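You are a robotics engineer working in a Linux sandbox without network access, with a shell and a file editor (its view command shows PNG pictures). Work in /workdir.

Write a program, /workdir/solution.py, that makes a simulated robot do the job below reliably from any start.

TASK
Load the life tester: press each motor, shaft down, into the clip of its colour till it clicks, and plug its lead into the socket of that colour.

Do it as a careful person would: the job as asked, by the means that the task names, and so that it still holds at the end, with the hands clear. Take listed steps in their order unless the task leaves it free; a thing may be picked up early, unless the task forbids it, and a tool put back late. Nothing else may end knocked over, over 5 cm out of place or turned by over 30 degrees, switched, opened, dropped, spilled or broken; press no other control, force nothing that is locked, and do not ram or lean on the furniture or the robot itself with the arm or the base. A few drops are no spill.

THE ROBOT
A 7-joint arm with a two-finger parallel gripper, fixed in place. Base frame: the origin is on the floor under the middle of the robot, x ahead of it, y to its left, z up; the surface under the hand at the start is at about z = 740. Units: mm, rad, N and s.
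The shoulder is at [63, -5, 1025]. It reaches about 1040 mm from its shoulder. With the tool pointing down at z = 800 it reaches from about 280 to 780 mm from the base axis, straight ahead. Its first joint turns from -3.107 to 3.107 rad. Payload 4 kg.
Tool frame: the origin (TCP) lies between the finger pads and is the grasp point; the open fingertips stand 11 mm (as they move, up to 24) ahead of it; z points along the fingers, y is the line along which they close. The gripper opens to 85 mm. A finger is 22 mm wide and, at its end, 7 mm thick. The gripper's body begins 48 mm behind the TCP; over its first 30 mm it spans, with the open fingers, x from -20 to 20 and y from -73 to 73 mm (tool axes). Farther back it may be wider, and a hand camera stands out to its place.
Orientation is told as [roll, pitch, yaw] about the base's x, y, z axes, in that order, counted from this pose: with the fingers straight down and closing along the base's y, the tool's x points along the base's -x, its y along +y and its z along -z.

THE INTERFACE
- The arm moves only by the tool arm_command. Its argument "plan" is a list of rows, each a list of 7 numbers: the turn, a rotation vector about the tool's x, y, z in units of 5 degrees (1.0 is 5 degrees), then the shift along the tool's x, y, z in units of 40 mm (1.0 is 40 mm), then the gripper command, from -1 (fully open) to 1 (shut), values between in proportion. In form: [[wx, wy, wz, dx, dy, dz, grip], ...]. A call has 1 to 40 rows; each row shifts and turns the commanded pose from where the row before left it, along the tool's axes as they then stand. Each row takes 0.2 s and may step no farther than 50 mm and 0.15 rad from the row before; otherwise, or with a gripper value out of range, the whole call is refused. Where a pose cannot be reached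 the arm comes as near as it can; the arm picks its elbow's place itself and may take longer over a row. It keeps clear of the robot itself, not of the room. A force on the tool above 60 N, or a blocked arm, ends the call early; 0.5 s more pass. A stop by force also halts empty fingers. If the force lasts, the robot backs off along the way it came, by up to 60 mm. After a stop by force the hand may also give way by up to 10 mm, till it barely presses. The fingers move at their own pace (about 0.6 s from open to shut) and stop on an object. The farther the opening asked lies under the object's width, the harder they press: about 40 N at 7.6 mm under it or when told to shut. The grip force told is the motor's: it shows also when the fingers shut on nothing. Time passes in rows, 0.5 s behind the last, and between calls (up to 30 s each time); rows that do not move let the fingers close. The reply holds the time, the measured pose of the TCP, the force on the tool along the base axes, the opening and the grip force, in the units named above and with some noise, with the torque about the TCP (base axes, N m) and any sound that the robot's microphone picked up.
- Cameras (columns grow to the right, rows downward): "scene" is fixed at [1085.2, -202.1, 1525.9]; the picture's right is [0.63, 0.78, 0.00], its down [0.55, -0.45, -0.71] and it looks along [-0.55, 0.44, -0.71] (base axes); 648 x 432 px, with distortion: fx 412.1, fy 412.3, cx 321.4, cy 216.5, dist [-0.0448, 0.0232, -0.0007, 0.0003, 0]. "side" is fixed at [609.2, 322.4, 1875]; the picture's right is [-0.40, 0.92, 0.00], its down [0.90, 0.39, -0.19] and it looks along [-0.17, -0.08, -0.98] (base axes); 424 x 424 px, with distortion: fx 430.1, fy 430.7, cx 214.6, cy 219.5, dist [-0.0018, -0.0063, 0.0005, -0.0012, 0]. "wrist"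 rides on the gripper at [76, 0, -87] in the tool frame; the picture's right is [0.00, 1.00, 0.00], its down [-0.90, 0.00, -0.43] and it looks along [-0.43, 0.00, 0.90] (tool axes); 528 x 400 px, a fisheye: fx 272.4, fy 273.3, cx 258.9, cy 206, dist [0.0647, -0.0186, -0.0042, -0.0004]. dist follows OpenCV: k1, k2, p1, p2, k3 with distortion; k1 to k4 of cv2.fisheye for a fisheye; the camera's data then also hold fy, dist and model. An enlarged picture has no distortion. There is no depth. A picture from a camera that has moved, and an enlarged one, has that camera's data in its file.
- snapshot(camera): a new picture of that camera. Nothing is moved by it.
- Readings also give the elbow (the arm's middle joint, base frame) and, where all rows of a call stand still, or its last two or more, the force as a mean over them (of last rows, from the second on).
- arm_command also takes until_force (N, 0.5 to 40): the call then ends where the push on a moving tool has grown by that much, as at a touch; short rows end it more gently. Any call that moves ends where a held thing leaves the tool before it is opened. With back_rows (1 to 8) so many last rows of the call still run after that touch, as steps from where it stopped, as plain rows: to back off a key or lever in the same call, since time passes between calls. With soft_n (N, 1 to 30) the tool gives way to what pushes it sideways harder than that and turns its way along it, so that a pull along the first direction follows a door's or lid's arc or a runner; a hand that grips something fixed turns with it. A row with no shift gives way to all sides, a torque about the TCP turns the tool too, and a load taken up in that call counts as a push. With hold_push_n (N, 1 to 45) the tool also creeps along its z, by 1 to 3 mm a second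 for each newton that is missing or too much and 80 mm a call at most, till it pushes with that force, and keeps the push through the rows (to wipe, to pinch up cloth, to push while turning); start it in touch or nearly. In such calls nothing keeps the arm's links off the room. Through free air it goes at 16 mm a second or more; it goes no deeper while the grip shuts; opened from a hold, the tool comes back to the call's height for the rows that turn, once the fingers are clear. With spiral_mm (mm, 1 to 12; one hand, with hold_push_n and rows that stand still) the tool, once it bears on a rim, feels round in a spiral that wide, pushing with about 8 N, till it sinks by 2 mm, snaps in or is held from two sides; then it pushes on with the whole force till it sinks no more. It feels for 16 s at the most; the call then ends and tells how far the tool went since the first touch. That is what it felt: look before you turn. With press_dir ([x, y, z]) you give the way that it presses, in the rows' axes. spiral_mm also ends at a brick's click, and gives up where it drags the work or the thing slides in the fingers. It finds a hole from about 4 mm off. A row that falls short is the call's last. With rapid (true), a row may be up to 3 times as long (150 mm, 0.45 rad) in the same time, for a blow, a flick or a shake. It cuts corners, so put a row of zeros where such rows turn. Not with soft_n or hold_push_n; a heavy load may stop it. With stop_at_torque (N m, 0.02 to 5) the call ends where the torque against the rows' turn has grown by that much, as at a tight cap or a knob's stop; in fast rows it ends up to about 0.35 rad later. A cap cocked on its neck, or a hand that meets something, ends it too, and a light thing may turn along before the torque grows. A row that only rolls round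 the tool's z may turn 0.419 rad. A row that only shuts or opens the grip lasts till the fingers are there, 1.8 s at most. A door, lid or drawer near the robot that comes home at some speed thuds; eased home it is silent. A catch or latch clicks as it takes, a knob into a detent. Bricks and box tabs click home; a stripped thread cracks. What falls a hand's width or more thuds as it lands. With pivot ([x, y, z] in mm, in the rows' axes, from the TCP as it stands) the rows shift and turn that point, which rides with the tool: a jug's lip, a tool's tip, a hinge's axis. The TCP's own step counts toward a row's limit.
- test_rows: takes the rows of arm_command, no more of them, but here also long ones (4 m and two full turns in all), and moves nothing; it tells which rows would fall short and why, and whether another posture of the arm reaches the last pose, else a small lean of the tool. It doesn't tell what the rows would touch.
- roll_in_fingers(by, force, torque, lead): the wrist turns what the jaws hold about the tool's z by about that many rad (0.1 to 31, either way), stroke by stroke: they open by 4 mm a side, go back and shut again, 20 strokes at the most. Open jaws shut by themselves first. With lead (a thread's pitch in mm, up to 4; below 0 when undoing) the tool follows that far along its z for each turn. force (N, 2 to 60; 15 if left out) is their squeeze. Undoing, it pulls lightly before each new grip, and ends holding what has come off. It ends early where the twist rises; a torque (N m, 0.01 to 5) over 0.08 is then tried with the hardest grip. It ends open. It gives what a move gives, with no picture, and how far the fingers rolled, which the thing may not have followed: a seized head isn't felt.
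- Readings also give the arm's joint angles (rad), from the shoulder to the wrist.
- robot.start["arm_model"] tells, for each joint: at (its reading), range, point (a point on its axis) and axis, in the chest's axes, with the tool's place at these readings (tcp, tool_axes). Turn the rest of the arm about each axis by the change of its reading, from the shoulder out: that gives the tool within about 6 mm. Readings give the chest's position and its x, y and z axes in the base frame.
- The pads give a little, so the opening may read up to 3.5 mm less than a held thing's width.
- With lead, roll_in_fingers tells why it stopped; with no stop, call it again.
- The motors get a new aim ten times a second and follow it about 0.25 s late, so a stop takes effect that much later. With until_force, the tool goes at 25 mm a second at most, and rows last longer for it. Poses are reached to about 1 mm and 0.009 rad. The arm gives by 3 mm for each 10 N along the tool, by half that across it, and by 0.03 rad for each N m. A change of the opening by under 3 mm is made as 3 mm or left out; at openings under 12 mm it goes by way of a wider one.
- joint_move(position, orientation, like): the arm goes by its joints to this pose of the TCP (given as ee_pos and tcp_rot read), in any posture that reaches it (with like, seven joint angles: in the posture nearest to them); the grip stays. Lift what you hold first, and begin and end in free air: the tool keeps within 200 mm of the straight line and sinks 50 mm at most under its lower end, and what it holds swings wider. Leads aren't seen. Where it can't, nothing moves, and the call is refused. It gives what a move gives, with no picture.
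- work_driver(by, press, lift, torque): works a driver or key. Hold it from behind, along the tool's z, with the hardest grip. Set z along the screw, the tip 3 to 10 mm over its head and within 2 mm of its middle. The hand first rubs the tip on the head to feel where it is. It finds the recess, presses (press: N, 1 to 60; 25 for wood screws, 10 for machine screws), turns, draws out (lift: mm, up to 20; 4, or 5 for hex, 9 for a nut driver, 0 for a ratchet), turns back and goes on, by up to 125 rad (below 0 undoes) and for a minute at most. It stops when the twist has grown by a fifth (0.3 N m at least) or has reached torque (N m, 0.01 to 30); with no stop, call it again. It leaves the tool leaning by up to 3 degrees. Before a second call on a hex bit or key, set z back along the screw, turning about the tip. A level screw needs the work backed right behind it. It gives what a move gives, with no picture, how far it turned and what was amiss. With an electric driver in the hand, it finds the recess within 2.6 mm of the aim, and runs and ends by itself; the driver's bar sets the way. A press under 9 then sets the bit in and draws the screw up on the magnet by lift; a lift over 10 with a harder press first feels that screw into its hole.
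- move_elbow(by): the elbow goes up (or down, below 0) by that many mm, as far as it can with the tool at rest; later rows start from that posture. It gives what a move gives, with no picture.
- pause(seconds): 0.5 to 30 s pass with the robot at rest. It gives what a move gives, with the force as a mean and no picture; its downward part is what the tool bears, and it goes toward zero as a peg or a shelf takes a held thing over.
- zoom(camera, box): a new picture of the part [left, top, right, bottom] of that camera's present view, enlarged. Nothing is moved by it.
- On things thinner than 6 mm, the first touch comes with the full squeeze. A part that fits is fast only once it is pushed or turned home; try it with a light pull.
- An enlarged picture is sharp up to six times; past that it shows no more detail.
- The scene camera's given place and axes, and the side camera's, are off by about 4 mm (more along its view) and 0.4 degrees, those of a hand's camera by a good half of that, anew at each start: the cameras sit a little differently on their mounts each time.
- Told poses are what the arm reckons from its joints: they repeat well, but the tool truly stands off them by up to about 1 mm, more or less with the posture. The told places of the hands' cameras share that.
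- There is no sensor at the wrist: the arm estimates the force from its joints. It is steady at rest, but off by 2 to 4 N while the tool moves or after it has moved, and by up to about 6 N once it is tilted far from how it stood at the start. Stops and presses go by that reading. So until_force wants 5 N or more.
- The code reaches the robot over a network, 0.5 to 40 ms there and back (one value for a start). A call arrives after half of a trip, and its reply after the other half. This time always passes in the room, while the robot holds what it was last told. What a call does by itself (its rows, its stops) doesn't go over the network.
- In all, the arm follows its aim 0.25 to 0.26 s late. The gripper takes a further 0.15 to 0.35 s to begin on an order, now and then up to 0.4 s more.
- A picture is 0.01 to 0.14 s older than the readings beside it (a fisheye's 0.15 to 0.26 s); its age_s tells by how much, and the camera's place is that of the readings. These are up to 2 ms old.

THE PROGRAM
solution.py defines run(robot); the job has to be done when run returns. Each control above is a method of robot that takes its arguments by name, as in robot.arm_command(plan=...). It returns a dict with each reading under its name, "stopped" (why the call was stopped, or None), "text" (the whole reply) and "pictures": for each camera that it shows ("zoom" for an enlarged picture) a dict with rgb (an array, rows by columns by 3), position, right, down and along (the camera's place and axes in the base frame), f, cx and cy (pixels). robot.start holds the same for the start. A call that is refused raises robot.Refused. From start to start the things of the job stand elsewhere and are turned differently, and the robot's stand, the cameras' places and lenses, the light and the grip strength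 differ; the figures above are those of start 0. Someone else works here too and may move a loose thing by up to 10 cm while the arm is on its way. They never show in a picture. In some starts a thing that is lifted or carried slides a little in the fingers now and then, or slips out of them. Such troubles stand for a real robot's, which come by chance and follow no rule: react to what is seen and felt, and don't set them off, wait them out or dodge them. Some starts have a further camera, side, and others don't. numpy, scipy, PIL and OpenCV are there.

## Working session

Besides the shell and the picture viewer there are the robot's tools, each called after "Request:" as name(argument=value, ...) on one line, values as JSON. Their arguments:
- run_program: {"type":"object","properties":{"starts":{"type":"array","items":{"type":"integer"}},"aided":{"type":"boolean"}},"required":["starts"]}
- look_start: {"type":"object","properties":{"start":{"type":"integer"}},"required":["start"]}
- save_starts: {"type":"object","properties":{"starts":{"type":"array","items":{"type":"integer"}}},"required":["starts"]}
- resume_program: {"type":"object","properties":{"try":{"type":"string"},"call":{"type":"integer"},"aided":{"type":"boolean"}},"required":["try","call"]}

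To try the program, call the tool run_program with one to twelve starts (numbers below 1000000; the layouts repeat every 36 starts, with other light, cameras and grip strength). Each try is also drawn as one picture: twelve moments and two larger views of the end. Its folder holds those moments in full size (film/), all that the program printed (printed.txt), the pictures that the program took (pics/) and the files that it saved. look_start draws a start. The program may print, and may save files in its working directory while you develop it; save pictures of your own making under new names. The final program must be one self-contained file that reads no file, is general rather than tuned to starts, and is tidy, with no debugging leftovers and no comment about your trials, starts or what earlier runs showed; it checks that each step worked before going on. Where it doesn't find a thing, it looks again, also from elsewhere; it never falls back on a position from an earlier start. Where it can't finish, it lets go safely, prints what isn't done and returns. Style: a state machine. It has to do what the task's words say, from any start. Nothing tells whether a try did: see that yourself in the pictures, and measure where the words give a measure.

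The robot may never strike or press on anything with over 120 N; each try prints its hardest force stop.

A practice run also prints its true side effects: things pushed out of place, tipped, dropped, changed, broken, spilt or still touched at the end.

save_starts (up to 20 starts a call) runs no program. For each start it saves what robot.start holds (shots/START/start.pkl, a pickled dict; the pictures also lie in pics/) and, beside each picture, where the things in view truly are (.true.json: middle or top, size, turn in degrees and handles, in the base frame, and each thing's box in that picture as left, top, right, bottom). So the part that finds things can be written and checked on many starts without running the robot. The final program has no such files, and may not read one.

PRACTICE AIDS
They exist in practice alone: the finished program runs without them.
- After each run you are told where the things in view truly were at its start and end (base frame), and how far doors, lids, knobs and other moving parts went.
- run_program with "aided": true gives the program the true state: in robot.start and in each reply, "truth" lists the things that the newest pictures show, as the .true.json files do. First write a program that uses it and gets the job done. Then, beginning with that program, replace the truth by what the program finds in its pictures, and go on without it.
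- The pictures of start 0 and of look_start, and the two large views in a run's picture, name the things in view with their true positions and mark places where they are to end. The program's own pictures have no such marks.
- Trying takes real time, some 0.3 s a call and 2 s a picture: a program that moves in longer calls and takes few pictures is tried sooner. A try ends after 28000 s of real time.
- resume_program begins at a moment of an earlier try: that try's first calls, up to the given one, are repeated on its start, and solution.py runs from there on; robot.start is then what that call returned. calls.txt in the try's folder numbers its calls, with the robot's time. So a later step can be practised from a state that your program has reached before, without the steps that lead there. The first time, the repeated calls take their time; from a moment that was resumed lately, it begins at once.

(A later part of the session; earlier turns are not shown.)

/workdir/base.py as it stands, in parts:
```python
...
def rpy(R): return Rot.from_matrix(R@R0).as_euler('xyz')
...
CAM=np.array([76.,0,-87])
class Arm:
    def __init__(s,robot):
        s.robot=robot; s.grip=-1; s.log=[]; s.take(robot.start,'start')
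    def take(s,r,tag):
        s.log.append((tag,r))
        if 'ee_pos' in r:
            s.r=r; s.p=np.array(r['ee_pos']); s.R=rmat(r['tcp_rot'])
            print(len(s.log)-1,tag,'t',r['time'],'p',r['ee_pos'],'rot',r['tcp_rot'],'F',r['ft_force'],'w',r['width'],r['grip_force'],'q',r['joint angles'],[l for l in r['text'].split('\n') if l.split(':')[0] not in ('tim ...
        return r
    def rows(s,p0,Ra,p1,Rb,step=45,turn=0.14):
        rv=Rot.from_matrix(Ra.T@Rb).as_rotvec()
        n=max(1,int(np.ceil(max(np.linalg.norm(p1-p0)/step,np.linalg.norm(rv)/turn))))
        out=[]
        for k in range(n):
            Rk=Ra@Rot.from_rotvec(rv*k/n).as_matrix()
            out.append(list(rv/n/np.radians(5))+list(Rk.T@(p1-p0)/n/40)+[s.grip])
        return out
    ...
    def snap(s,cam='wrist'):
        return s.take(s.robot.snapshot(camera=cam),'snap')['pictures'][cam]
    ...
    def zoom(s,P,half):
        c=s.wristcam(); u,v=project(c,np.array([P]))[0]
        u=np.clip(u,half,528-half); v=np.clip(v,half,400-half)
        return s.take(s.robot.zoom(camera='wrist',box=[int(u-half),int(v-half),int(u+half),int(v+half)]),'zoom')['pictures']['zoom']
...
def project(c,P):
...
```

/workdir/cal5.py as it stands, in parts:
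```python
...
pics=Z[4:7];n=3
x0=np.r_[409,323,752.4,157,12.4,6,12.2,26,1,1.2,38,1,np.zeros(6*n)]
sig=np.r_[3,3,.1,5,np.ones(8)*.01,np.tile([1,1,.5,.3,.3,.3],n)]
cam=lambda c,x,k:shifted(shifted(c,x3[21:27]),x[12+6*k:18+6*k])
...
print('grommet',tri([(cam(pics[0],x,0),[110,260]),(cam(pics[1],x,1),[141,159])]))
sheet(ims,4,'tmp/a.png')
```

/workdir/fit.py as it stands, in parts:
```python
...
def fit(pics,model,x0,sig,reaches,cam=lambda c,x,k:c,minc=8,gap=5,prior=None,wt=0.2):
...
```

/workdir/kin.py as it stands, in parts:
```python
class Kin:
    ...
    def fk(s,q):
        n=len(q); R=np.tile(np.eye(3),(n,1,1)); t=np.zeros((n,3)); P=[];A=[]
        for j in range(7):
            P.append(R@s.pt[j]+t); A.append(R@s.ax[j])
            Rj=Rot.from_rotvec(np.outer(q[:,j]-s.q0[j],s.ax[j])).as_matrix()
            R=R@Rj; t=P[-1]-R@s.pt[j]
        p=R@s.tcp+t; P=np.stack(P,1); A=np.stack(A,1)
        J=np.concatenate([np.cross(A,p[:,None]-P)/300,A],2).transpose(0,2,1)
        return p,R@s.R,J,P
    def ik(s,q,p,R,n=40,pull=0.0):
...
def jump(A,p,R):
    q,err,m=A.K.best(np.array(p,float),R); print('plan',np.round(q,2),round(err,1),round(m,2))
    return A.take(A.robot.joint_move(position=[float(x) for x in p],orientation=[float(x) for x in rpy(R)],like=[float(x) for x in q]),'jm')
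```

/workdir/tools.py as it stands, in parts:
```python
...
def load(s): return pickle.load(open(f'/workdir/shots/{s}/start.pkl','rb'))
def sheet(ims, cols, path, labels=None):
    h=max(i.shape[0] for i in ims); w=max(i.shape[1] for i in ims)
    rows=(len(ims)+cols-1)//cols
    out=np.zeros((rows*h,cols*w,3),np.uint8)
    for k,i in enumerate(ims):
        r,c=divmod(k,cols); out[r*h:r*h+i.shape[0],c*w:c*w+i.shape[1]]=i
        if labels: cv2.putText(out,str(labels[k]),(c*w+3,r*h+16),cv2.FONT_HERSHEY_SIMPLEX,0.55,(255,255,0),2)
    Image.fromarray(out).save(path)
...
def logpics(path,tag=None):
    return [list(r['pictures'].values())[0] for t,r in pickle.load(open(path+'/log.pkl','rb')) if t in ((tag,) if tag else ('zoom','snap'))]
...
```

View /workdir/tmp/a.png

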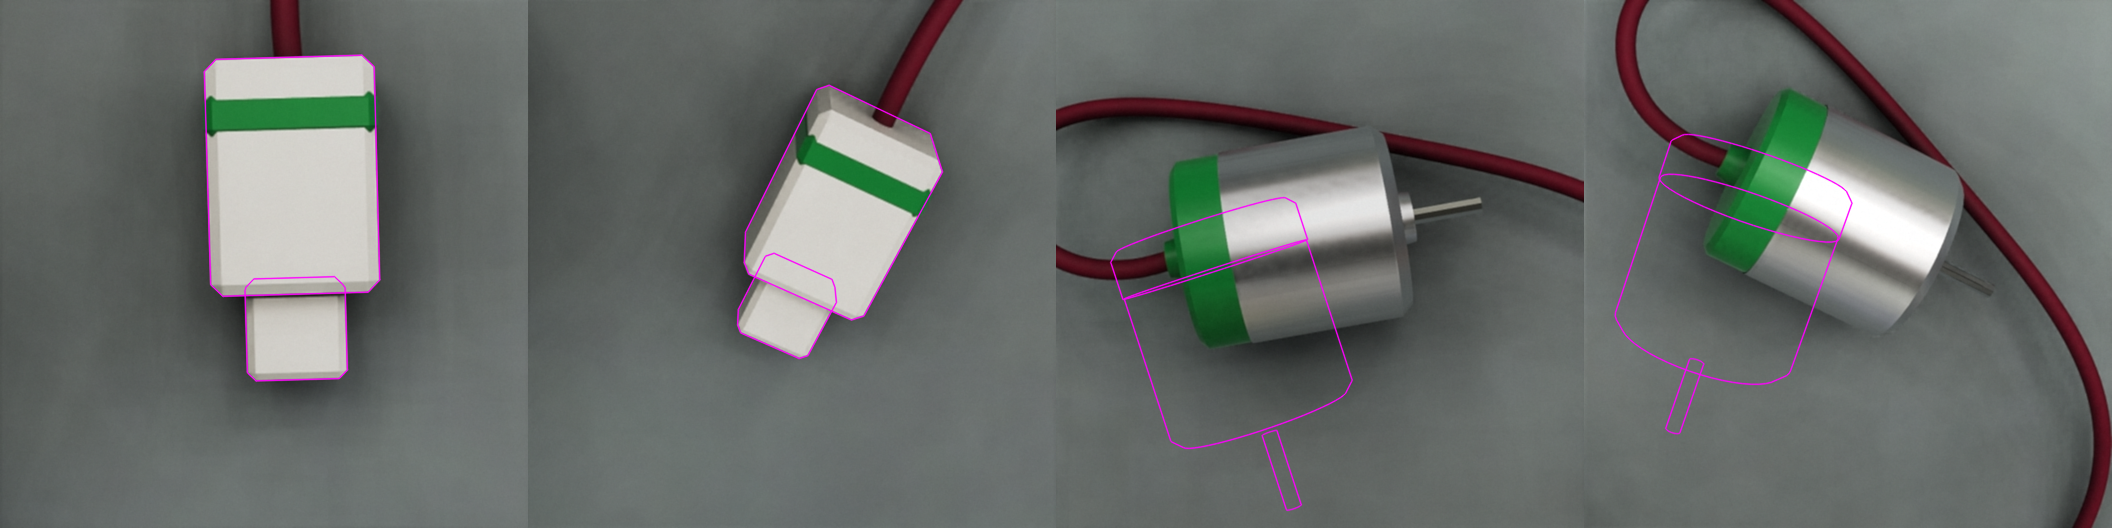

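```bash
cd /workdir; sed -i 's/752.4,157,/751,274,/; s/np.r_\[409,323/np.r_[407,324.5/; s/sig=np.r_\[3,3,.1,5,np.ones(8)/sig=np.r_[3,3,1.5,5,np.ones(8)/; s/^sheet(ims,4/sheet(ims[2:],4/' cal5.py; python3 cal5.py | tail -6
```

```text
[408.2  322.5  751.57 274.29  12.12   6.03  12.34  26.74   0.68   1.27  37.93   0.79]
[[-2.35 -0.01  0.35  0.01 -0.29  0.07]
 [ 2.41  0.56  0.14 -0.07  0.31  0.  ]
 [ 1.11  0.65 -0.3  -0.1   0.2  -0.08]]
[0.45, 0.18, 0.18]
grommet (array([412.48, 319.51, 772.68]), [array([  6.7, -14.8]), array([-14.,   8.])])
```

View /workdir/tmp/a.png

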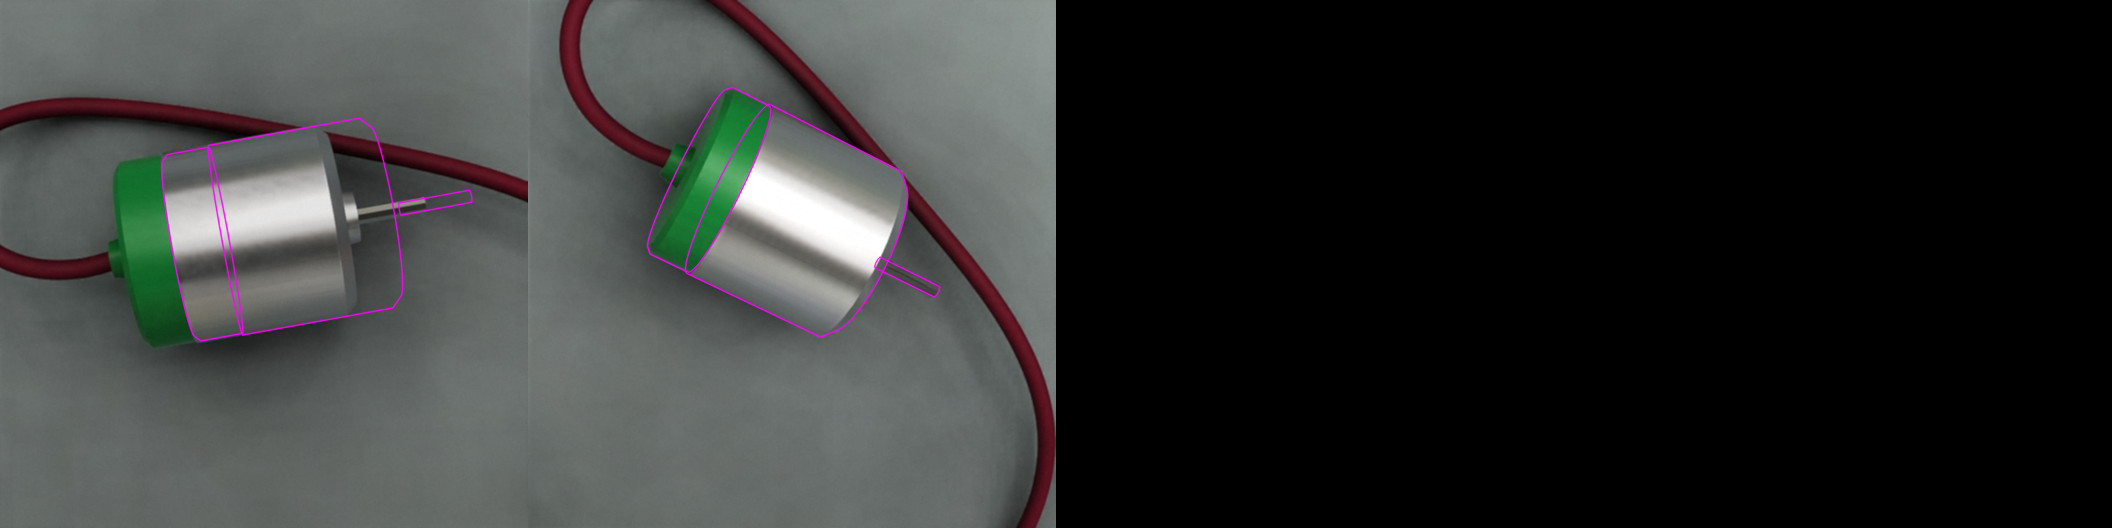

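```bash
cd /workdir
cat > ex3.py <<'E'
def frame(a,theta,up=np.array([0,0,1.])):
    z=np.sin(theta)*a-np.cos(theta)*up; x=np.cos(theta)*a+np.sin(theta)*up
    return np.array([x,np.cross(z,x),z]).T
def gripcmd(w): return 1-2*w/85
def szoom(A,P,half,cam='scene'):
    c=A.robot.start['pictures'][cam]; u,v=project(c,np.array([P]))[0]
    return A.take(A.robot.zoom(camera=cam,box=[int(u-half),int(v-half),int(u+half),int(v+half)]),'zoom')
def still(A,n=1,**kw): return A.take(A.robot.arm_command(plan=[[0,0,0,0,0,0,A.grip]]*n,**kw),'still')
def run(robot):
    A=Arm(robot); A.K=Kin(robot.start)
    try: go(A)
    finally: pickle.dump(A.log,open('log.pkl','wb'))
yaw=0.7827; Z=np.array([0,0,1.])
d=np.array([np.cos(yaw),np.sin(yaw),0]); l=np.array([-d[1],d[0],0])
C=np.array([602.4,319.1,808.7])-[.65,.95,-.28]+l*31
def go(A):
    a=np.array([np.cos(2.743),np.sin(2.743),0]); cap=np.array([410.8,321.9,752.3])-[.65,.95,-.28]
    th=np.radians(40); R=frame(a,th)
    T=cap+a*7+Z*(-3.5); p=T-R[:,2]*23
    jump(A,p+Z*150,R)
    A.grip=gripcmd(45)
    A.go(p-R[:,2]*40,R); still(A); A.zoom(cap,70)
    A.go(p,R,step=15); still(A); A.zoom(cap,70)
    A.grip=1; still(A); still(A); A.zoom(cap,70); szoom(A,cap,50)
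    rel=A.R.T@(cap-A.p); Rg=A.R.copy(); ah=A.R.T@a
    A.go(A.p+Z*100,step=25); szoom(A,cap+Z*50,80)
    A.go(A.p+Z*170,step=25); szoom(A,cap+Z*120,100)
    lean=-d*np.cos(1.0)+l*np.sin(1.0)*-1
    R2=frame(-Z,th,lean)
    A.go(C-d*150+Z*200-R2@rel,R2,step=30); szoom(A,C-d*150+Z*80,100)
    A.go(C-d*150+Z*70-R2@rel,R2,step=25); szoom(A,C-d*150,100)
    A.go(C+Z*50-R2@rel,R2,step=25); still(A); szoom(A,C-d*80,100); A.zoom(C+Z*20,100)
    A.go(C+Z*30-R2@rel,R2,step=10); still(A); A.zoom(C+Z*10,100)
    for k in range(8):
        r=A.take(A.robot.arm_command(plan=[[0,0,0,*(A.R.T@(-Z*3)/40),1]]),'down')
        if r['ft_force'][2]>45 or 'click' in r['text']: break
    A.zoom(C+Z*10,100)
    A.grip=gripcmd(40); still(A)
    A.go(A.p-A.R[:,2]*50); still(A); A.zoom(C,100)
    A.go(A.p+Z*120); szoom(A,C-d*60,80);A.snap()
E
cat base.py kin.py ex3.py > solution.py
```

```text
(no output)
```

Request:
run_program(starts=[0], aided=true)

```text
start 0: the program ran to its end; ended at 32 s after 42 calls; force stops 0; side effects: lt green lead is still touched; picture: runs/007_start0/film.png
truly, at the start (base frame, mm): motor lead middle [442.0, 634.0, 749.0]; red test motor middle [443.0, 686.0, 752.0], turned -8.0 degrees; red-banded plug middle [451.0, 565.0, 746.0], turned -43.0 degrees; motor lead middle [726.0, 103.0, 751.0]; yellow test motor middle [683.0, 53.0, 752.0], turned -59.0 degrees; yellow-banded plug middle [796.0, 176.0, 746.0], turned -73.0 degrees; motor lead middle [386.0, 353.0, 745.0]; green test motor middle [394.0, 330.0, 752.0], turned 67.0 degrees; green-banded plug middle [402.0, 451.0, 746.0], turned -23.0 degrees; motor lead middle [801.0, 3.0, 745.0]; blue test motor middle [770.0, -36.0, 752.0], turned 35.0 degrees; blue-banded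 plug middle [882.0, 89.0, 746.0], turned -46.0 degrees; motor lead middle [272.0, 536.0, 744.0]; orange test motor middle [238.0, 496.0, 752.0], turned 71.0 degrees; orange-banded plug middle [351.0, 619.0, 746.0], turned -51.0 degrees; motor lead middle [773.0, 28.0, 743.0]
truly, at the end (base frame, mm): motor lead middle [442.0, 634.0, 749.0]; red test motor middle [443.0, 686.0, 752.0], turned -8.0 degrees; red-banded plug middle [451.0, 565.0, 746.0], turned -43.0 degrees; motor lead middle [726.0, 103.0, 751.0]; yellow test motor middle [683.0, 53.0, 752.0], turned -59.0 degrees; yellow-banded plug middle [796.0, 176.0, 746.0], turned -73.0 degrees; motor lead middle [502.0, 256.0, 1026.0]; green test motor middle [490.0, 257.0, 1052.0], turned -141.0 degrees; green-banded plug middle [503.0, 259.0, 908.0], turned 126.0 degrees; motor lead middle [801.0, 3.0, 745.0]; blue test motor middle [770.0, -36.0, 752.0], turned 35.0 degrees; blue-banded plug middle [882.0, 89.0, 746.0], turned -46.0 degrees; motor lead middle [272.0, 536.0, 744.0]; orange test motor middle [238.0, 496.0, 752.0], turned 71.0 degrees; orange-banded plug middle [351.0, 619.0, 746.0], turned -51.0 degrees; motor lead middle [773.0, 28.0, 743.0]
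.1 p [467.3, 236.3, 1013.0] rot [0.278, -0.719, 1.354] F [2.1, -0.2, 2.2] w 24.7 40.1 q [-0.138, 1.775, -2.779, 1.674, 1.435, 2.051, 3.063] ['out of reach, approached as far as the arm can: row 1 (row 1: joint 6, 7 at its end (1 is at the shoulder); short by 8.0 mm and 0.017 rad)']
25 still t 20.9 p [467.3, 236.6, 1013.0] rot [0.276, -0.719, 1.354] F [1.9, -0.1, 2.3] w 24.7 39.8 q [-0.136, 1.773, -2.777, 1.674, 1.436, 2.051, 3.061] ['mean force: [1.97, -0.19, 2.19]']
27 down t 21.7 p [466.7, 236.9, 1010.3] rot [0.276, -0.719, 1.356] F [3.7, 1.5, 2.3] w 24.7 39.5 q [-0.138, 1.78, -2.773, 1.681, 1.438, 2.047, 3.063] []
28 down t 22.4 p [466.8, 237.0, 1007.3] rot [0.277, -0.719, 1.355] F [3.5, 2.4, 2.6] w 24.7 39.7 q [-0.14, 1.785, -2.772, 1.684, 1.44, 2.046, 3.065] []
29 down t 23.3 p [465.9, 236.7, 1004.2] rot [0.276, -0.719, 1.355] F [3.3, 1.2, 2.6] w 24.7 39.6 q [-0.143, 1.794, -2.768, 1.693, 1.44, 2.044, 3.065] []
30 down t 24.2 p [466.0, 236.8, 1001.4] rot [0.276, -0.719, 1.347] F [3.6, 2.0, 0.9] w 24.7 39.8 q [-0.145, 1.799, -2.765, 1.703, 1.445, 2.04, 3.06] []
31 down t 25.1 p [465.6, 237.0, 998.1] rot [0.276, -0.719, 1.347] F [3.5, 0.7, 0.8] w 24.7 39.9 q [-0.138, 1.81, -2.775, 1.71, 1.454, 2.049, 3.058] []
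32 down t 26.0 p [465.4, 237.3, 995.5] rot [0.276, -0.719, 1.347] F [4.8, 0.8, 1.3] w 24.7 39.4 q [-0.14, 1.815, -2.772, 1.714, 1.456, 2.047, 3.06] []
33 down t 26.9 p [464.8, 237.2, 992.4] rot [0.276, -0.719, 1.347] F [3.8, 1.2, 1.9] w 24.7 39.8 q [-0.141, 1.822, -2.77, 1.719, 1.457, 2.046, 3.061] []
34 down t 27.7 p [464.9, 237.7, 989.7] rot [0.276, -0.719, 1.347] F [3.9, 1.5, 2.3] w 24.7 39.2 q [-0.143, 1.829, -2.766, 1.724, 1.461, 2.042, 3.063] []
36 still t 29.1 p [464.9, 237.8, 989.5] rot [0.276, -0.717, 1.348] F [3.4, 1.4, 2.2] w 40.3 0.0 q [-0.143, 1.829, -2.766, 1.724, 1.461, 2.042, 3.063] ['mean force: [3.79, 1.54, 2.25]']
37 go t 29.8 p [464.9, 237.7, 989.5] rot [0.275, -0.719, 1.348] F [3.8, 1.6, 2.3] w 40.3 0.1 q [-0.143, 1.829, -2.766, 1.724, 1.461, 2.042, 3.063] ['out of reach, approached as far as the arm can: row 1 (row 1: joint 6, 7 at its end (1 is at the shoulder); short by 25.0 mm and 0.0 rad)']
38 still t 30.6 p [464.9, 237.8, 989.5] rot [0.275, -0.719, 1.348] F [3.8, 1.6, 2.5] w 40.3 0.5 q [-0.143, 1.829, -2.766, 1.724, 1.461, 2.042, 3.063] ['mean force: [3.74, 1.52, 2.26]']
40 go t 31.7 p [464.4, 236.9, 1109.9] rot [0.276, -0.714, 1.346] F [2.4, 0.5, -0.5] w 40.3 0.1 q [-0.227, 1.504, -2.644, 1.492, 1.251, 1.923, 3.061] []
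```

```bash
cd /workdir; head -14 runs/007_start0/printed.txt | cut -c1-220; python3 -c "
from tools import *
P=logpics('runs/007_start0')
sheet([cv2.resize(p['rgb'],(400,400),interpolation=cv2.INTER_AREA) for p in P[:8]],4,'tmp/a.png',list(range(8)))
"
```

```text
0 start t 0.0 p [370.6, 267.2, 1104.4] rot [0.004, 0.002, 0.002] F [0.0, 0.0, 0.0] w 85.1 0.1 q [0.55, 0.239, -0.206, 1.401, 0.044, 1.504, 2.391] []
plan [ 0.27  0.87 -0.3   1.21 -0.31  1.53  2.31] 0.0 0.51
1 jm t 2.4 p [417.3, 318.3, 916.8] rot [0.0, 0.702, -0.398] F [-1.6, -1.2, 2.0] w 85.1 0.1 q [0.271, 0.874, -0.298, 1.211, -0.311, 1.536, 2.309] []
2 go t 3.6 p [441.5, 307.3, 796.8] rot [0.0, 0.702, -0.4] F [0.3, -0.3, 1.9] w 45.2 0.1 q [0.248, 1.082, -0.288, 1.189, -0.257, 1.384, 2.403] []
3 still t 4.4 p [441.5, 307.4, 797.0] rot [-0.002, 0.695, -0.401] F [-1.4, -0.3, 1.7] w 45.2 0.2 q [0.251, 1.079, -0.286, 1.194, -0.255, 1.379, 2.402] ['mean force: [-1.27, -0.36, 1.73]']
5 go t 5.7 p [417.2, 318.2, 767.2] rot [-0.002, 0.695, -0.401] F [-0.9, -1.0, 1.1] w 45.2 0.1 q [0.269, 1.098, -0.298, 1.278, -0.258, 1.269, 2.407] []
6 still t 6.4 p [417.3, 317.9, 767.1] rot [-0.002, 0.695, -0.401] F [-1.0, -1.0, 1.1] w 45.2 0.1 q [0.269, 1.098, -0.298, 1.279, -0.258, 1.267, 2.407] ['mean force: [-0.88, -1.17, 1.19]']
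8 still t 8.3 p [417.3, 317.8, 767.4] rot [-0.004, 0.695, -0.401] F [-1.0, -1.5, 1.7] w 24.7 39.8 q [0.269, 1.098, -0.298, 1.278, -0.258, 1.269, 2.407] ['mean force: [-1.0, -1.35, 1.52]']
9 still t 9.1 p [417.3, 317.8, 767.3] rot [-0.004, 0.695, -0.401] F [-1.1, -1.4, 1.8] w 24.7 39.8 q [0.269, 1.098, -0.298, 1.278, -0.258, 1.269, 2.407] ['mean force: [-1.05, -1.46, 1.68]']
12 go t 10.5 p [417.1, 317.4, 866.9] rot [-0.002, 0.694, -0.399] F [-0.4, -0.5, -1.1] w 24.7 39.8 q [0.264, 0.939, -0.309, 1.257, -0.283, 1.433, 2.339] []
14 go t 12.5 p [418.2, 316.0, 1037.3] rot [0.0, 0.694, -0.398] F [0.2, -1.5, -1.0] w 24.7 39.9 q [0.265, 0.764, -0.337, 1.019, -0.33, 1.799, 2.173] []
16 go t 17.0 p [468.2, 233.6, 1019.1] rot [0.283, -0.713, 1.351] F [3.7, 1.4, 1.4] w 24.7 39.7 q [-0.145, 1.754, -2.77, 1.656, 1.421, 2.051, 3.06] ['out of reach, approached as far as the arm can: row 16 (row 16: joint 6
18 go t 17.8 p [466.3, 233.9, 1017.2] rot [0.278, -0.719, 1.354] F [3.1, 0.0, 1.8] w 24.7 39.4 q [-0.148, 1.763, -2.772, 1.67, 1.421, 2.044, 3.06] ['out of reach, approached as far as the arm can: row 1 (row 1: joint 6, 
20 go t 18.6 p [466.4, 235.8, 1015.0] rot [0.278, -0.719, 1.354] F [1.9, -0.2, 2.2] w 24.7 39.5 q [-0.145, 1.766, -2.766, 1.672, 1.426, 2.04, 3.061] ['out of reach, approached as far as the arm can: row 1 (row 1: joint 6
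```

View /workdir/tmp/a.png

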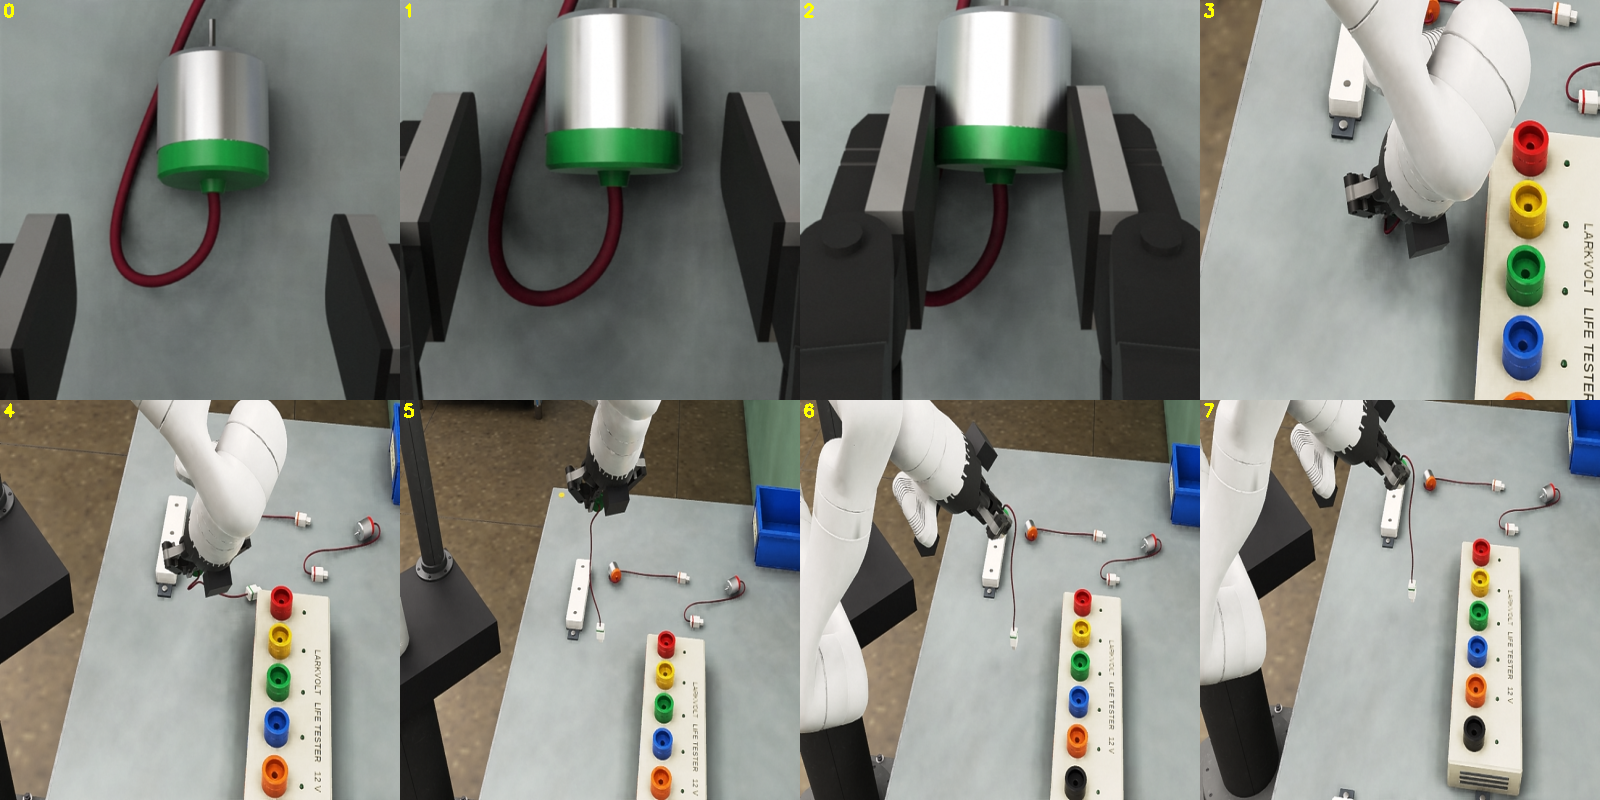

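```bash
cd /workdir; python3 - <<'E'
from tools import *
for run in ['007_start0','004_start0']:
    log=pickle.load(open(f'runs/{run}/log.pkl','rb')); K=Kin(log[0][1])
    L=[(t,r) for t,r in log if 'ee_pos' in r]
    for (t0,a),(t1,b) in zip(L,L[1:]):
        q=np.array([a['joint angles']]); q1=np.array(b['joint angles'])
        if t1!='go' or np.abs(q1-q).max()<0.2: continue
        p0,Ra,_,_=K.fk(q); p1,Rb,_,_=K.fk(q1[None]); rv=Rot.from_matrix(Ra[0].T@Rb[0]).as_rotvec()
        for s in np.linspace(0,1,21)[1:]:
            q,e,_=K.ik(q,p0+(p1-p0)*s,Ra@Rot.from_rotvec(rv*s).as_matrix(),3)
        print(np.array(a['joint angles']),q1,q[0],e.round(0),'fkerr',np.linalg.norm(p1[0]-b['ee_pos']).round(1))
E
```

```text
[ 0.27  0.87 -0.3   1.21 -0.31  1.54  2.31] [ 0.25  1.08 -0.29  1.19 -0.26  1.38  2.4 ] [ 0.26  1.08 -0.27  1.19 -0.27  1.39  2.41] [0.] fkerr 0.6
[ 0.26  0.94 -0.31  1.26 -0.28  1.43  2.34] [ 0.27  0.76 -0.34  1.02 -0.33  1.8   2.17] [ 0.27  0.76 -0.33  1.02 -0.33  1.8   2.17] [0.] fkerr 0.8
[ 0.27  0.76 -0.34  1.02 -0.33  1.8   2.17] [-0.14  1.75 -2.77  1.66  1.42  2.05  3.06] [-0.48  1.53 -2.23  1.64  1.09  1.55  3.05] [61.] fkerr 0.4
[-0.14  1.83 -2.77  1.72  1.46  2.04  3.06] [-0.23  1.5  -2.64  1.49  1.25  1.92  3.06] [-0.14  1.54 -2.78  1.5   1.34  2.04  3.02] [1.] fkerr 0.8
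[ 0.55  0.24 -0.21  1.4   0.04  1.5   2.39] [ 0.66  0.68 -0.35  1.42  0.25  1.09  2.88] [ 0.66  0.67 -0.35  1.42  0.24  1.09  2.89] [0.] fkerr 0.5
[ 0.66  0.68 -0.35  1.42  0.25  1.09  2.88] [ 0.8   1.5  -1.39  0.44  1.35  1.97  3.05] [ 0.87  1.36 -0.55  0.46  0.57  1.8   3.05] [40.] fkerr 0.3
[ 0.8   1.5  -1.39  0.44  1.35  1.97  3.05] [ 0.41  1.42 -1.5   1.28  1.41  1.55  2.63] [ 0.41  1.42 -1.51  1.28  1.41  1.56  2.63] [0.] fkerr 0.9
[ 0.41  1.33 -1.55  1.23  1.33  1.63  2.65] [ 0.43  1.52 -1.82  1.28  1.59  1.83  3.06] [ 0.4   1.38 -1.58  1.27  1.38  1.63  3.05] [9.] fkerr 0.9
[ 0.44  1.47 -1.87  1.24  1.56  1.89  3.06] [ 0.41  1.41 -1.35  1.06  1.13  1.86  2.68] [ 0.41  1.56 -1.68  1.06  1.39  2.04  2.6 ] [8.] fkerr 0.2
[ 0.41  1.41 -1.35  1.06  1.13  1.86  2.68] [ 0.34  1.59 -1.8   1.38  1.52  2.05  3.06] [ 0.31  1.4  -1.49  1.37  1.29  1.79  3.05] [19.] fkerr 0.8
[ 0.34  1.45 -1.77  1.34  1.39  2.05  3.06] [ 0.13  1.29 -1.63  1.61  1.28  1.62  2.4 ] [ 0.16  1.45 -1.83  1.61  1.43  1.83  2.34] [0.] fkerr 0.7
[ 0.13  1.29 -1.63  1.61  1.28  1.62  2.4 ] [ 0.08  1.25 -1.45  1.71  1.27  1.42  1.09] [ 0.08  1.25 -1.44  1.71  1.26  1.4   1.09] [0.] fkerr 0.8
[ 0.08  1.25 -1.45  1.71  1.27  1.42  1.09] [ 0.08  1.21 -1.7   1.6   1.2   1.67  2.22] [ 0.08  1.21 -1.7   1.6   1.21  1.68  2.22] [0.] fkerr 0.6
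[ 0.08  1.21 -1.7   1.6   1.2   1.67  2.22] [ 0.51  1.41 -1.48  0.36  1.41  2.05  3.07] [ 0.51  1.41 -1.42  0.36  1.35  2.04  3.05] [5.] fkerr 0.7
[ 0.51  1.41 -1.48  0.36  1.41  2.05  3.07] [ 0.14  1.35 -1.59  1.09  1.39  1.69  2.69] [ 0.14  1.36 -1.61  1.09  1.41  1.71  2.69] [0.] fkerr 0.8
[ 0.14  1.35 -1.59  1.09  1.39  1.69  2.69] [-0.23  1.41 -1.64  1.86  1.71  1.32  2.26] [-0.23  1.41 -1.64  1.86  1.71  1.32  2.26] [0.] fkerr 1.0
```

```bash
cd /workdir
python3 - <<'E'
s=open('base.py').read()
s=s.replace("            print(len(s.log)-1,","            P(len(s.log)-1,").replace("class Arm:","LOG=[]\ndef P(*a): LOG.append(' '.join(str(x) for x in a))\nclass Arm:")
open('base.py','w').write(s)
s=open('kin.py').read().replace("print('plan'","P('plan'").replace("P=[];A=[]","P=[];A=[]")
open('kin.py','w').write(s)
E
cat > plan.py <<'E'
FLIP=np.diag([1.,-1,-1]); Z=np.array([0,0,1.])
def axes(w):
    w=np.asarray(w,float); return Rot.from_euler('ZXY',w[...,3:]*[1,1,-1]).as_matrix()@FLIP
def way(point,ang,rel):
    w=np.r_[0,0,0,ang]; w[:3]=point-axes(w)@rel; return w
def choose(K,paths,steps):
    paths=np.array(paths); n=len(paths); az=np.arctan2(paths[:,0,1],paths[:,0,0]-60)
    seeds=[]
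    for e in (-1.1,-.55,0,.55,1.1):
        for sg in (0,1):
            w7=(paths[:,0,3]-az+.8*e*0+np.pi)%(2*np.pi)-np.pi
            w7=np.where(sg,np.where(abs(w7)>2,-np.sign(w7)*2.8,w7),np.clip(w7,-2.8,2.8))
            seeds.append(np.stack([az+.5*e,.8+0*az,e+0*az,1.3+0*az,-.6*e+0*az,np.where(sg&(abs(w7)<=2),-.6,1.1),w7],1))
    q=np.concatenate(seeds); W=np.tile(paths,(len(seeds),1,1))
    q,e,_=K.ik(q,W[:,0,:3],axes(W[:,0]),25); q0=q.copy()
    mar=lambda q,e:np.minimum(q-K.lim[:,0],K.lim[:,1]-q).min(1)-e/20
    m=mar(q,e)
    for k,ns in enumerate(steps):
        for t in np.linspace(0,1,ns+1)[1:]:
            w=W[:,k]*(1-t)+W[:,k+1]*t; q,e,_=K.ik(q,w[:,:3],axes(w),3); m=np.minimum(m,mar(q,e))
    m=m.reshape(-1,n); b=m.argmax(0)
    return m.max(0),q0.reshape(-1,n,7)[b,np.arange(n)]
def follow(A,w0,w1,step=40,turn=0.13,tag='follow',**kw):
    d=w1-w0; n=max(1,int(np.ceil(max(np.linalg.norm(d[:3])/step,np.linalg.norm(d[3:])/turn))))
    p,R=A.p,A.R; rows=[]
    for k in range(1,n+1):
        w=w0+d*k/n; R1=axes(w); rows+=A.rows(p,R,w[:3],R1,49,0.149); p,R=w[:3],R1
    for i in range(0,len(rows),40): r=A.take(A.robot.arm_command(plan=rows[i:i+40],**kw),tag)
    return r
def jumpq(A,w,q):
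    return A.take(A.robot.joint_move(position=[float(x) for x in w[:3]],orientation=[float(x) for x in rpy(axes(w))],like=[float(x) for x in q]),'jm')
def gripcmd(w): return 1-2*w/85
def szoom(A,P,half,cam='scene'):
    c=A.robot.start['pictures'][cam]; u,v=project(c,np.array([P]))[0]
    return A.take(A.robot.zoom(camera=cam,box=[int(u-half),int(v-half),int(u+half),int(v+half)]),'zoom')
def still(A,n=1,**kw): return A.take(A.robot.arm_command(plan=[[0,0,0,0,0,0,A.grip]]*n,**kw),'still')
def run(robot):
    A=Arm(robot); A.K=Kin(robot.start)
    try: go(A)
    finally: pickle.dump(A.log,open('log.pkl','wb')); open('log.txt','w').write('\n'.join(LOG))
E
cat > ex3.py <<'E'
yaw=0.7827
d=np.array([np.cos(yaw),np.sin(yaw),0]); l=np.array([-d[1],d[0],0])
C=np.array([602.4,319.1,808.7])-[.65,.95,-.28]+l*31
def go(A):
    h=2.743; a=np.array([np.cos(h),np.sin(h),0]); cap=np.array([410.8,321.9,752.3])-[.65,.95,-.28]
    th=np.radians(40); g=way(cap+a*7+Z*(-3.5),[h,0,th],[0,0,23]); R=axes(g); rel=R.T@(cap-g[:3])
    paths=[]
    for lean in (-1.3,-1,-.7,.7,1,1.3):
        for wind in (-1,0,1):
            ang=[yaw+np.pi+lean+2*np.pi*wind,0,th-np.pi/2]
            if abs(ang[0]-h)>6: continue
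            paths.append([g+[0,0,150,0,0,0],g-np.r_[R[:,2]*40,0,0,0],g,g+[0,0,230,0,0,0],way(C-d*150+Z*200,ang,rel),way(C-d*150+Z*70,ang,rel),way(C+Z*50,ang,rel),way(C+Z*30,ang,rel)])
    m,q=choose(A.K,paths,[2,1,3,16,2,3,1]); P([(round(p[-1][3]-yaw-np.pi,1),round(x,2)) for p,x in zip(paths,m)])
    W=paths[m.argmax()]
    jumpq(A,W[0],q[m.argmax()])
    A.grip=gripcmd(45)
    follow(A,W[0],W[1]); follow(A,W[1],W[2],15)
    A.grip=1; still(A)
    follow(A,W[2],W[3],30)
    follow(A,W[3],W[4],30); szoom(A,C-d*150+Z*80,100)
    follow(A,W[4],W[5],20); szoom(A,C-d*150,100)
    follow(A,W[5],W[6],20); still(A); szoom(A,C-d*80,100); A.zoom(C+Z*20,100)
    follow(A,W[6],W[7],10); still(A); A.zoom(C+Z*10,100)
    for k in range(9):
        r=A.take(A.robot.arm_command(plan=[[0,0,0,*(A.R.T@(-Z*3)/40),1]]),'down')
        if r['ft_force'][2]>45 or 'click' in r['text']: break
    A.zoom(C+Z*10,100)
    A.grip=gripcmd(40); still(A)
    A.go(A.p-A.R[:,2]*50); still(A); A.zoom(C,100)
    A.go(A.p+Z*120); szoom(A,C-d*60,80);A.snap()
E
cat base.py kin.py plan.py ex3.py > solution.py
```

```text
(no output)
```

Request:
run_program(starts=[0], aided=true)

```text
start 0: the program ran to its end; ended at 30 s after 33 calls; force stops 0; side effects: none; picture: runs/008_start0/film.png
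truly, at the start (base frame, mm): motor lead middle [442.0, 634.0, 749.0]; red test motor middle [443.0, 686.0, 752.0], turned -8.0 degrees; red-banded plug middle [451.0, 565.0, 746.0], turned -43.0 degrees; motor lead middle [726.0, 103.0, 751.0]; yellow test motor middle [683.0, 53.0, 752.0], turned -59.0 degrees; yellow-banded plug middle [796.0, 176.0, 746.0], turned -73.0 degrees; motor lead middle [386.0, 353.0, 745.0]; green test motor middle [394.0, 330.0, 752.0], turned 67.0 degrees; green-banded plug middle [402.0, 451.0, 746.0], turned -23.0 degrees; motor lead middle [801.0, 3.0, 745.0]; blue test motor middle [770.0, -36.0, 752.0], turned 35.0 degrees; blue-banded plug middle [882.0, 89.0, 746.0], turned -46.0 degrees; motor lead middle [272.0, 536.0, 744.0]; orange test motor middle [238.0, 496.0, 752.0], turned 71.0 degrees; orange-banded plug middle [351.0, 619.0, 746.0], turned -51.0 degrees; motor lead middle [773.0, 28.0, 743.0]
truly, at the end (base frame, mm): motor lead middle [442.0, 634.0, 749.0]; red test motor middle [443.0, 686.0, 752.0], turned -8.0 degrees; red-banded plug middle [451.0, 565.0, 746.0], turned -43.0 degrees; motor lead middle [726.0, 103.0, 751.0]; yellow test motor middle [683.0, 53.0, 752.0], turned -59.0 degrees; yellow-banded plug middle [796.0, 176.0, 746.0], turned -73.0 degrees; motor lead middle [533.0, 311.0, 794.0]; green test motor middle [579.0, 340.0, 810.0], turned 118.0 degrees; green-banded plug middle [482.0, 237.0, 746.0], turned -33.0 degrees; motor lead middle [801.0, 3.0, 745.0]; blue test motor middle [770.0, -36.0, 752.0], turned 35.0 degrees; blue-banded plug middle [882.0, 89.0, 746.0], turned -46.0 degrees; motor lead middle [272.0, 536.0, 744.0]; orange test motor middle [238.0, 496.0, 752.0],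 turned 71.0 degrees; orange-banded plug middle [351.0, 619.0, 746.0], turned -51.0 degrees; motor lead middle [773.0, 28.0, 743.0]
```

```bash
cd /workdir; cat runs/008_start0/log.txt | cut -c1-200 | sed 's/np.float64//g'; python3 -c "
from tools import *
P=logpics('runs/008_start0')
sheet([cv2.resize(p['rgb'],(400,400),interpolation=cv2.INTER_AREA) for p in P[:8]],4,'tmp/a.png',list(range(8)))
"
```

```text
0 start t 0.0 p [370.6, 267.2, 1104.4] rot [0.004, 0.002, 0.002] F [0.0, 0.0, 0.0] w 85.1 0.1 q [0.55, 0.239, -0.206, 1.401, 0.044, 1.504, 2.391] []
[((-1.3), (0.38)), ((-1.0), (0.33)), ((-7.0), (0.07)), ((-0.7), (0.12)), ((-5.6), (0.38)), (np.float
1 jm t 2.6 p [417.9, 318.1, 916.8] rot [0.0, 0.698, -0.398] F [-0.6, -0.8, 1.9] w 85.1 0.1 q [0.106, 0.956, -0.677, 1.197, -0.054, 1.499, 2.108] []
2 follow t 4.0 p [440.8, 307.7, 797.7] rot [-0.002, 0.7, -0.398] F [-0.8, -0.8, 1.9] w 45.2 0.1 q [0.106, 1.155, -0.627, 1.18, 0.026, 1.361, 2.203] []
3 follow t 5.1 p [417.1, 318.0, 765.8] rot [-0.002, 0.698, -0.398] F [0.5, -1.8, 1.4] w 45.2 0.2 q [0.122, 1.18, -0.623, 1.267, 0.033, 1.246, 2.196] []
4 still t 6.4 p [417.1, 317.6, 766.6] rot [-0.004, 0.698, -0.4] F [-0.8, -2.5, 1.8] w 24.7 40.3 q [0.12, 1.178, -0.623, 1.267, 0.033, 1.248, 2.196] ['mean force: [-0.25, -2.25, 1.65]']
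5 follow t 8.6 p [416.8, 317.8, 996.6] rot [0.008, 0.696, -0.391] F [0.0, -1.8, -0.3] w 24.7 39.5 q [0.108, 0.866, -0.707, 1.1, -0.094, 1.656, 2.049] []
6 follow t 11.7 p [460.9, 241.3, 1017.3] rot [-0.004, -0.873, -0.521] F [-1.3, 2.2, -1.0] w 24.7 39.2 q [0.82, 0.429, -0.344, 1.831, 1.072, 1.295, 0.939] []
8 follow t 13.7 p [460.2, 241.6, 886.1] rot [-0.007, -0.873, -0.513] F [-0.3, 1.8, 0.5] w 24.7 39.9 q [0.876, 0.677, -0.281, 1.97, 1.26, 1.14, 0.567] []
10 follow t 15.9 p [567.9, 347.6, 867.2] rot [0.005, -0.873, -0.522] F [-1.2, 0.5, 0.2] w 24.7 40.5 q [0.852, 0.92, -0.253, 1.44, 1.227, 1.203, 0.878] []
11 still t 16.6 p [567.8, 347.0, 867.5] rot [0.007, -0.873, -0.522] F [-0.8, 1.3, 0.6] w 24.7 39.8 q [0.852, 0.918, -0.253, 1.445, 1.227, 1.199, 0.876] ['mean force: [-0.82, 1.06, 0.59]']
14 follow t 17.7 p [567.2, 347.8, 847.2] rot [0.007, -0.873, -0.522] F [-1.3, -0.3, 0.1] w 24.7 39.4 q [0.859, 0.953, -0.241, 1.449, 1.243, 1.18, 0.84] []
15 still t 18.4 p [567.3, 347.6, 846.9] rot [0.007, -0.873, -0.522] F [-1.6, -0.1, -0.2] w 24.7 39.8 q [0.859, 0.953, -0.243, 1.449, 1.243, 1.18, 0.84] ['mean force: [-1.51, -0.18, 0.05]']
17 down t 19.2 p [567.4, 347.4, 844.8] rot [0.005, -0.873, -0.522] F [-2.2, -1.2, 1.9] w 24.7 40.0 q [0.859, 0.958, -0.241, 1.449, 1.244, 1.178, 0.836] []
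18 down t 19.9 p [567.1, 347.2, 844.5] rot [0.009, -0.877, -0.525] F [-3.3, -1.7, 6.1] w 24.7 39.7 q [0.862, 0.958, -0.239, 1.45, 1.248, 1.178, 0.829] []
19 down t 20.7 p [567.0, 347.1, 844.3] rot [0.012, -0.88, -0.529] F [-4.6, -2.4, 10.4] w 24.7 39.7 q [0.864, 0.96, -0.236, 1.452, 1.25, 1.18, 0.824] []
20 down t 21.4 p [566.6, 346.7, 843.3] rot [0.014, -0.883, -0.532] F [-5.3, -3.4, 13.6] w 24.7 39.8 q [0.867, 0.962, -0.234, 1.452, 1.251, 1.18, 0.815] []
21 down t 22.1 p [566.1, 346.3, 842.1] rot [0.009, -0.883, -0.531] F [-7.7, -4.1, 15.3] w 24.7 39.7 q [0.867, 0.967, -0.232, 1.449, 1.25, 1.183, 0.817] []
22 down t 22.9 p [566.0, 346.3, 842.0] rot [0.014, -0.889, -0.536] F [-9.2, -4.9, 19.5] w 24.7 39.8 q [0.871, 0.969, -0.23, 1.449, 1.251, 1.185, 0.812] []
23 down t 23.6 p [566.9, 346.5, 833.9] rot [0.002, -0.881, -0.523] F [-6.0, -2.9, 12.4] w 24.7 39.8 q [0.867, 0.981, -0.23, 1.445, 1.253, 1.176, 0.813] []
24 down t 24.4 p [566.9, 346.5, 833.8] rot [0.004, -0.883, -0.525] F [-5.6, -2.9, 15.7] w 24.7 39.9 q [0.869, 0.983, -0.229, 1.447, 1.255, 1.176, 0.81] []
25 down t 25.1 p [566.8, 346.5, 833.8] rot [0.003, -0.887, -0.525] F [-7.3, -4.0, 20.3] w 24.7 39.9 q [0.871, 0.983, -0.227, 1.445, 1.255, 1.178, 0.808] []
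27 still t 26.7 p [567.7, 346.6, 833.3] rot [0.002, -0.887, -0.523] F [-0.3, 0.9, -0.1] w 40.3 0.0 q [0.871, 0.984, -0.225, 1.445, 1.255, 1.178, 0.81] ['mean force: [-0.31, 0.61, 0.51]', 'heard: snap'
28 go t 27.6 p [533.9, 367.1, 853.3] rot [0.007, -0.869, -0.518] F [-0.1, 1.4, -0.7] w 40.3 0.0 q [0.92, 0.941, -0.255, 1.452, 1.206, 1.227, 0.817] []
29 still t 28.4 p [533.9, 367.0, 852.6] rot [0.005, -0.869, -0.519] F [-0.2, 1.1, -0.7] w 40.3 0.0 q [0.92, 0.942, -0.255, 1.45, 1.206, 1.227, 0.819] ['mean force: [-0.2, 1.23, -0.65]']
31 go t 29.6 p [533.5, 366.6, 973.3] rot [0.005, -0.866, -0.517] F [-1.7, 0.4, -0.7] w 40.3 0.1 q [0.897, 0.761, -0.297, 1.372, 1.11, 1.358, 1.052] []
```

View /workdir/tmp/a.png

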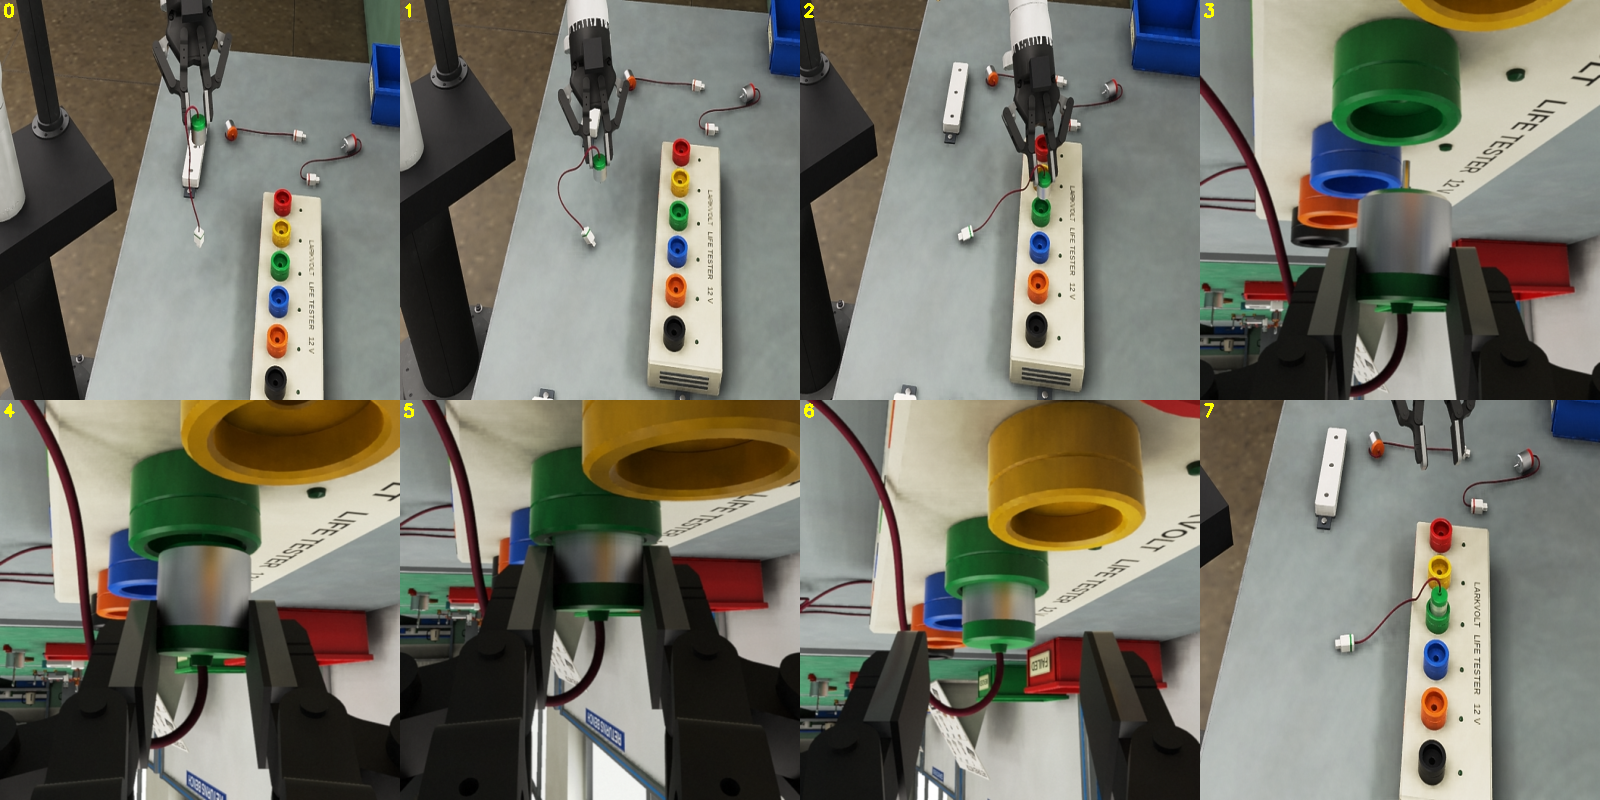

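Request:
save_starts(starts=[36,37,44,52,59,88])

```text
shots/36: start.pkl, pics/000_scene.true.json, pics/000_wrist.true.json, pics/000_side.true.json
shots/37: start.pkl, pics/000_scene.true.json, pics/000_wrist.true.json, pics/000_side.true.json
shots/44: start.pkl, pics/000_scene.true.json, pics/000_wrist.true.json, pics/000_side.true.json
shots/52: start.pkl, pics/000_scene.true.json, pics/000_wrist.true.json, pics/000_side.true.json
shots/59: start.pkl, pics/000_scene.true.json, pics/000_wrist.true.json, pics/000_side.true.json
start 88: the simulator could not run this start; take another
```

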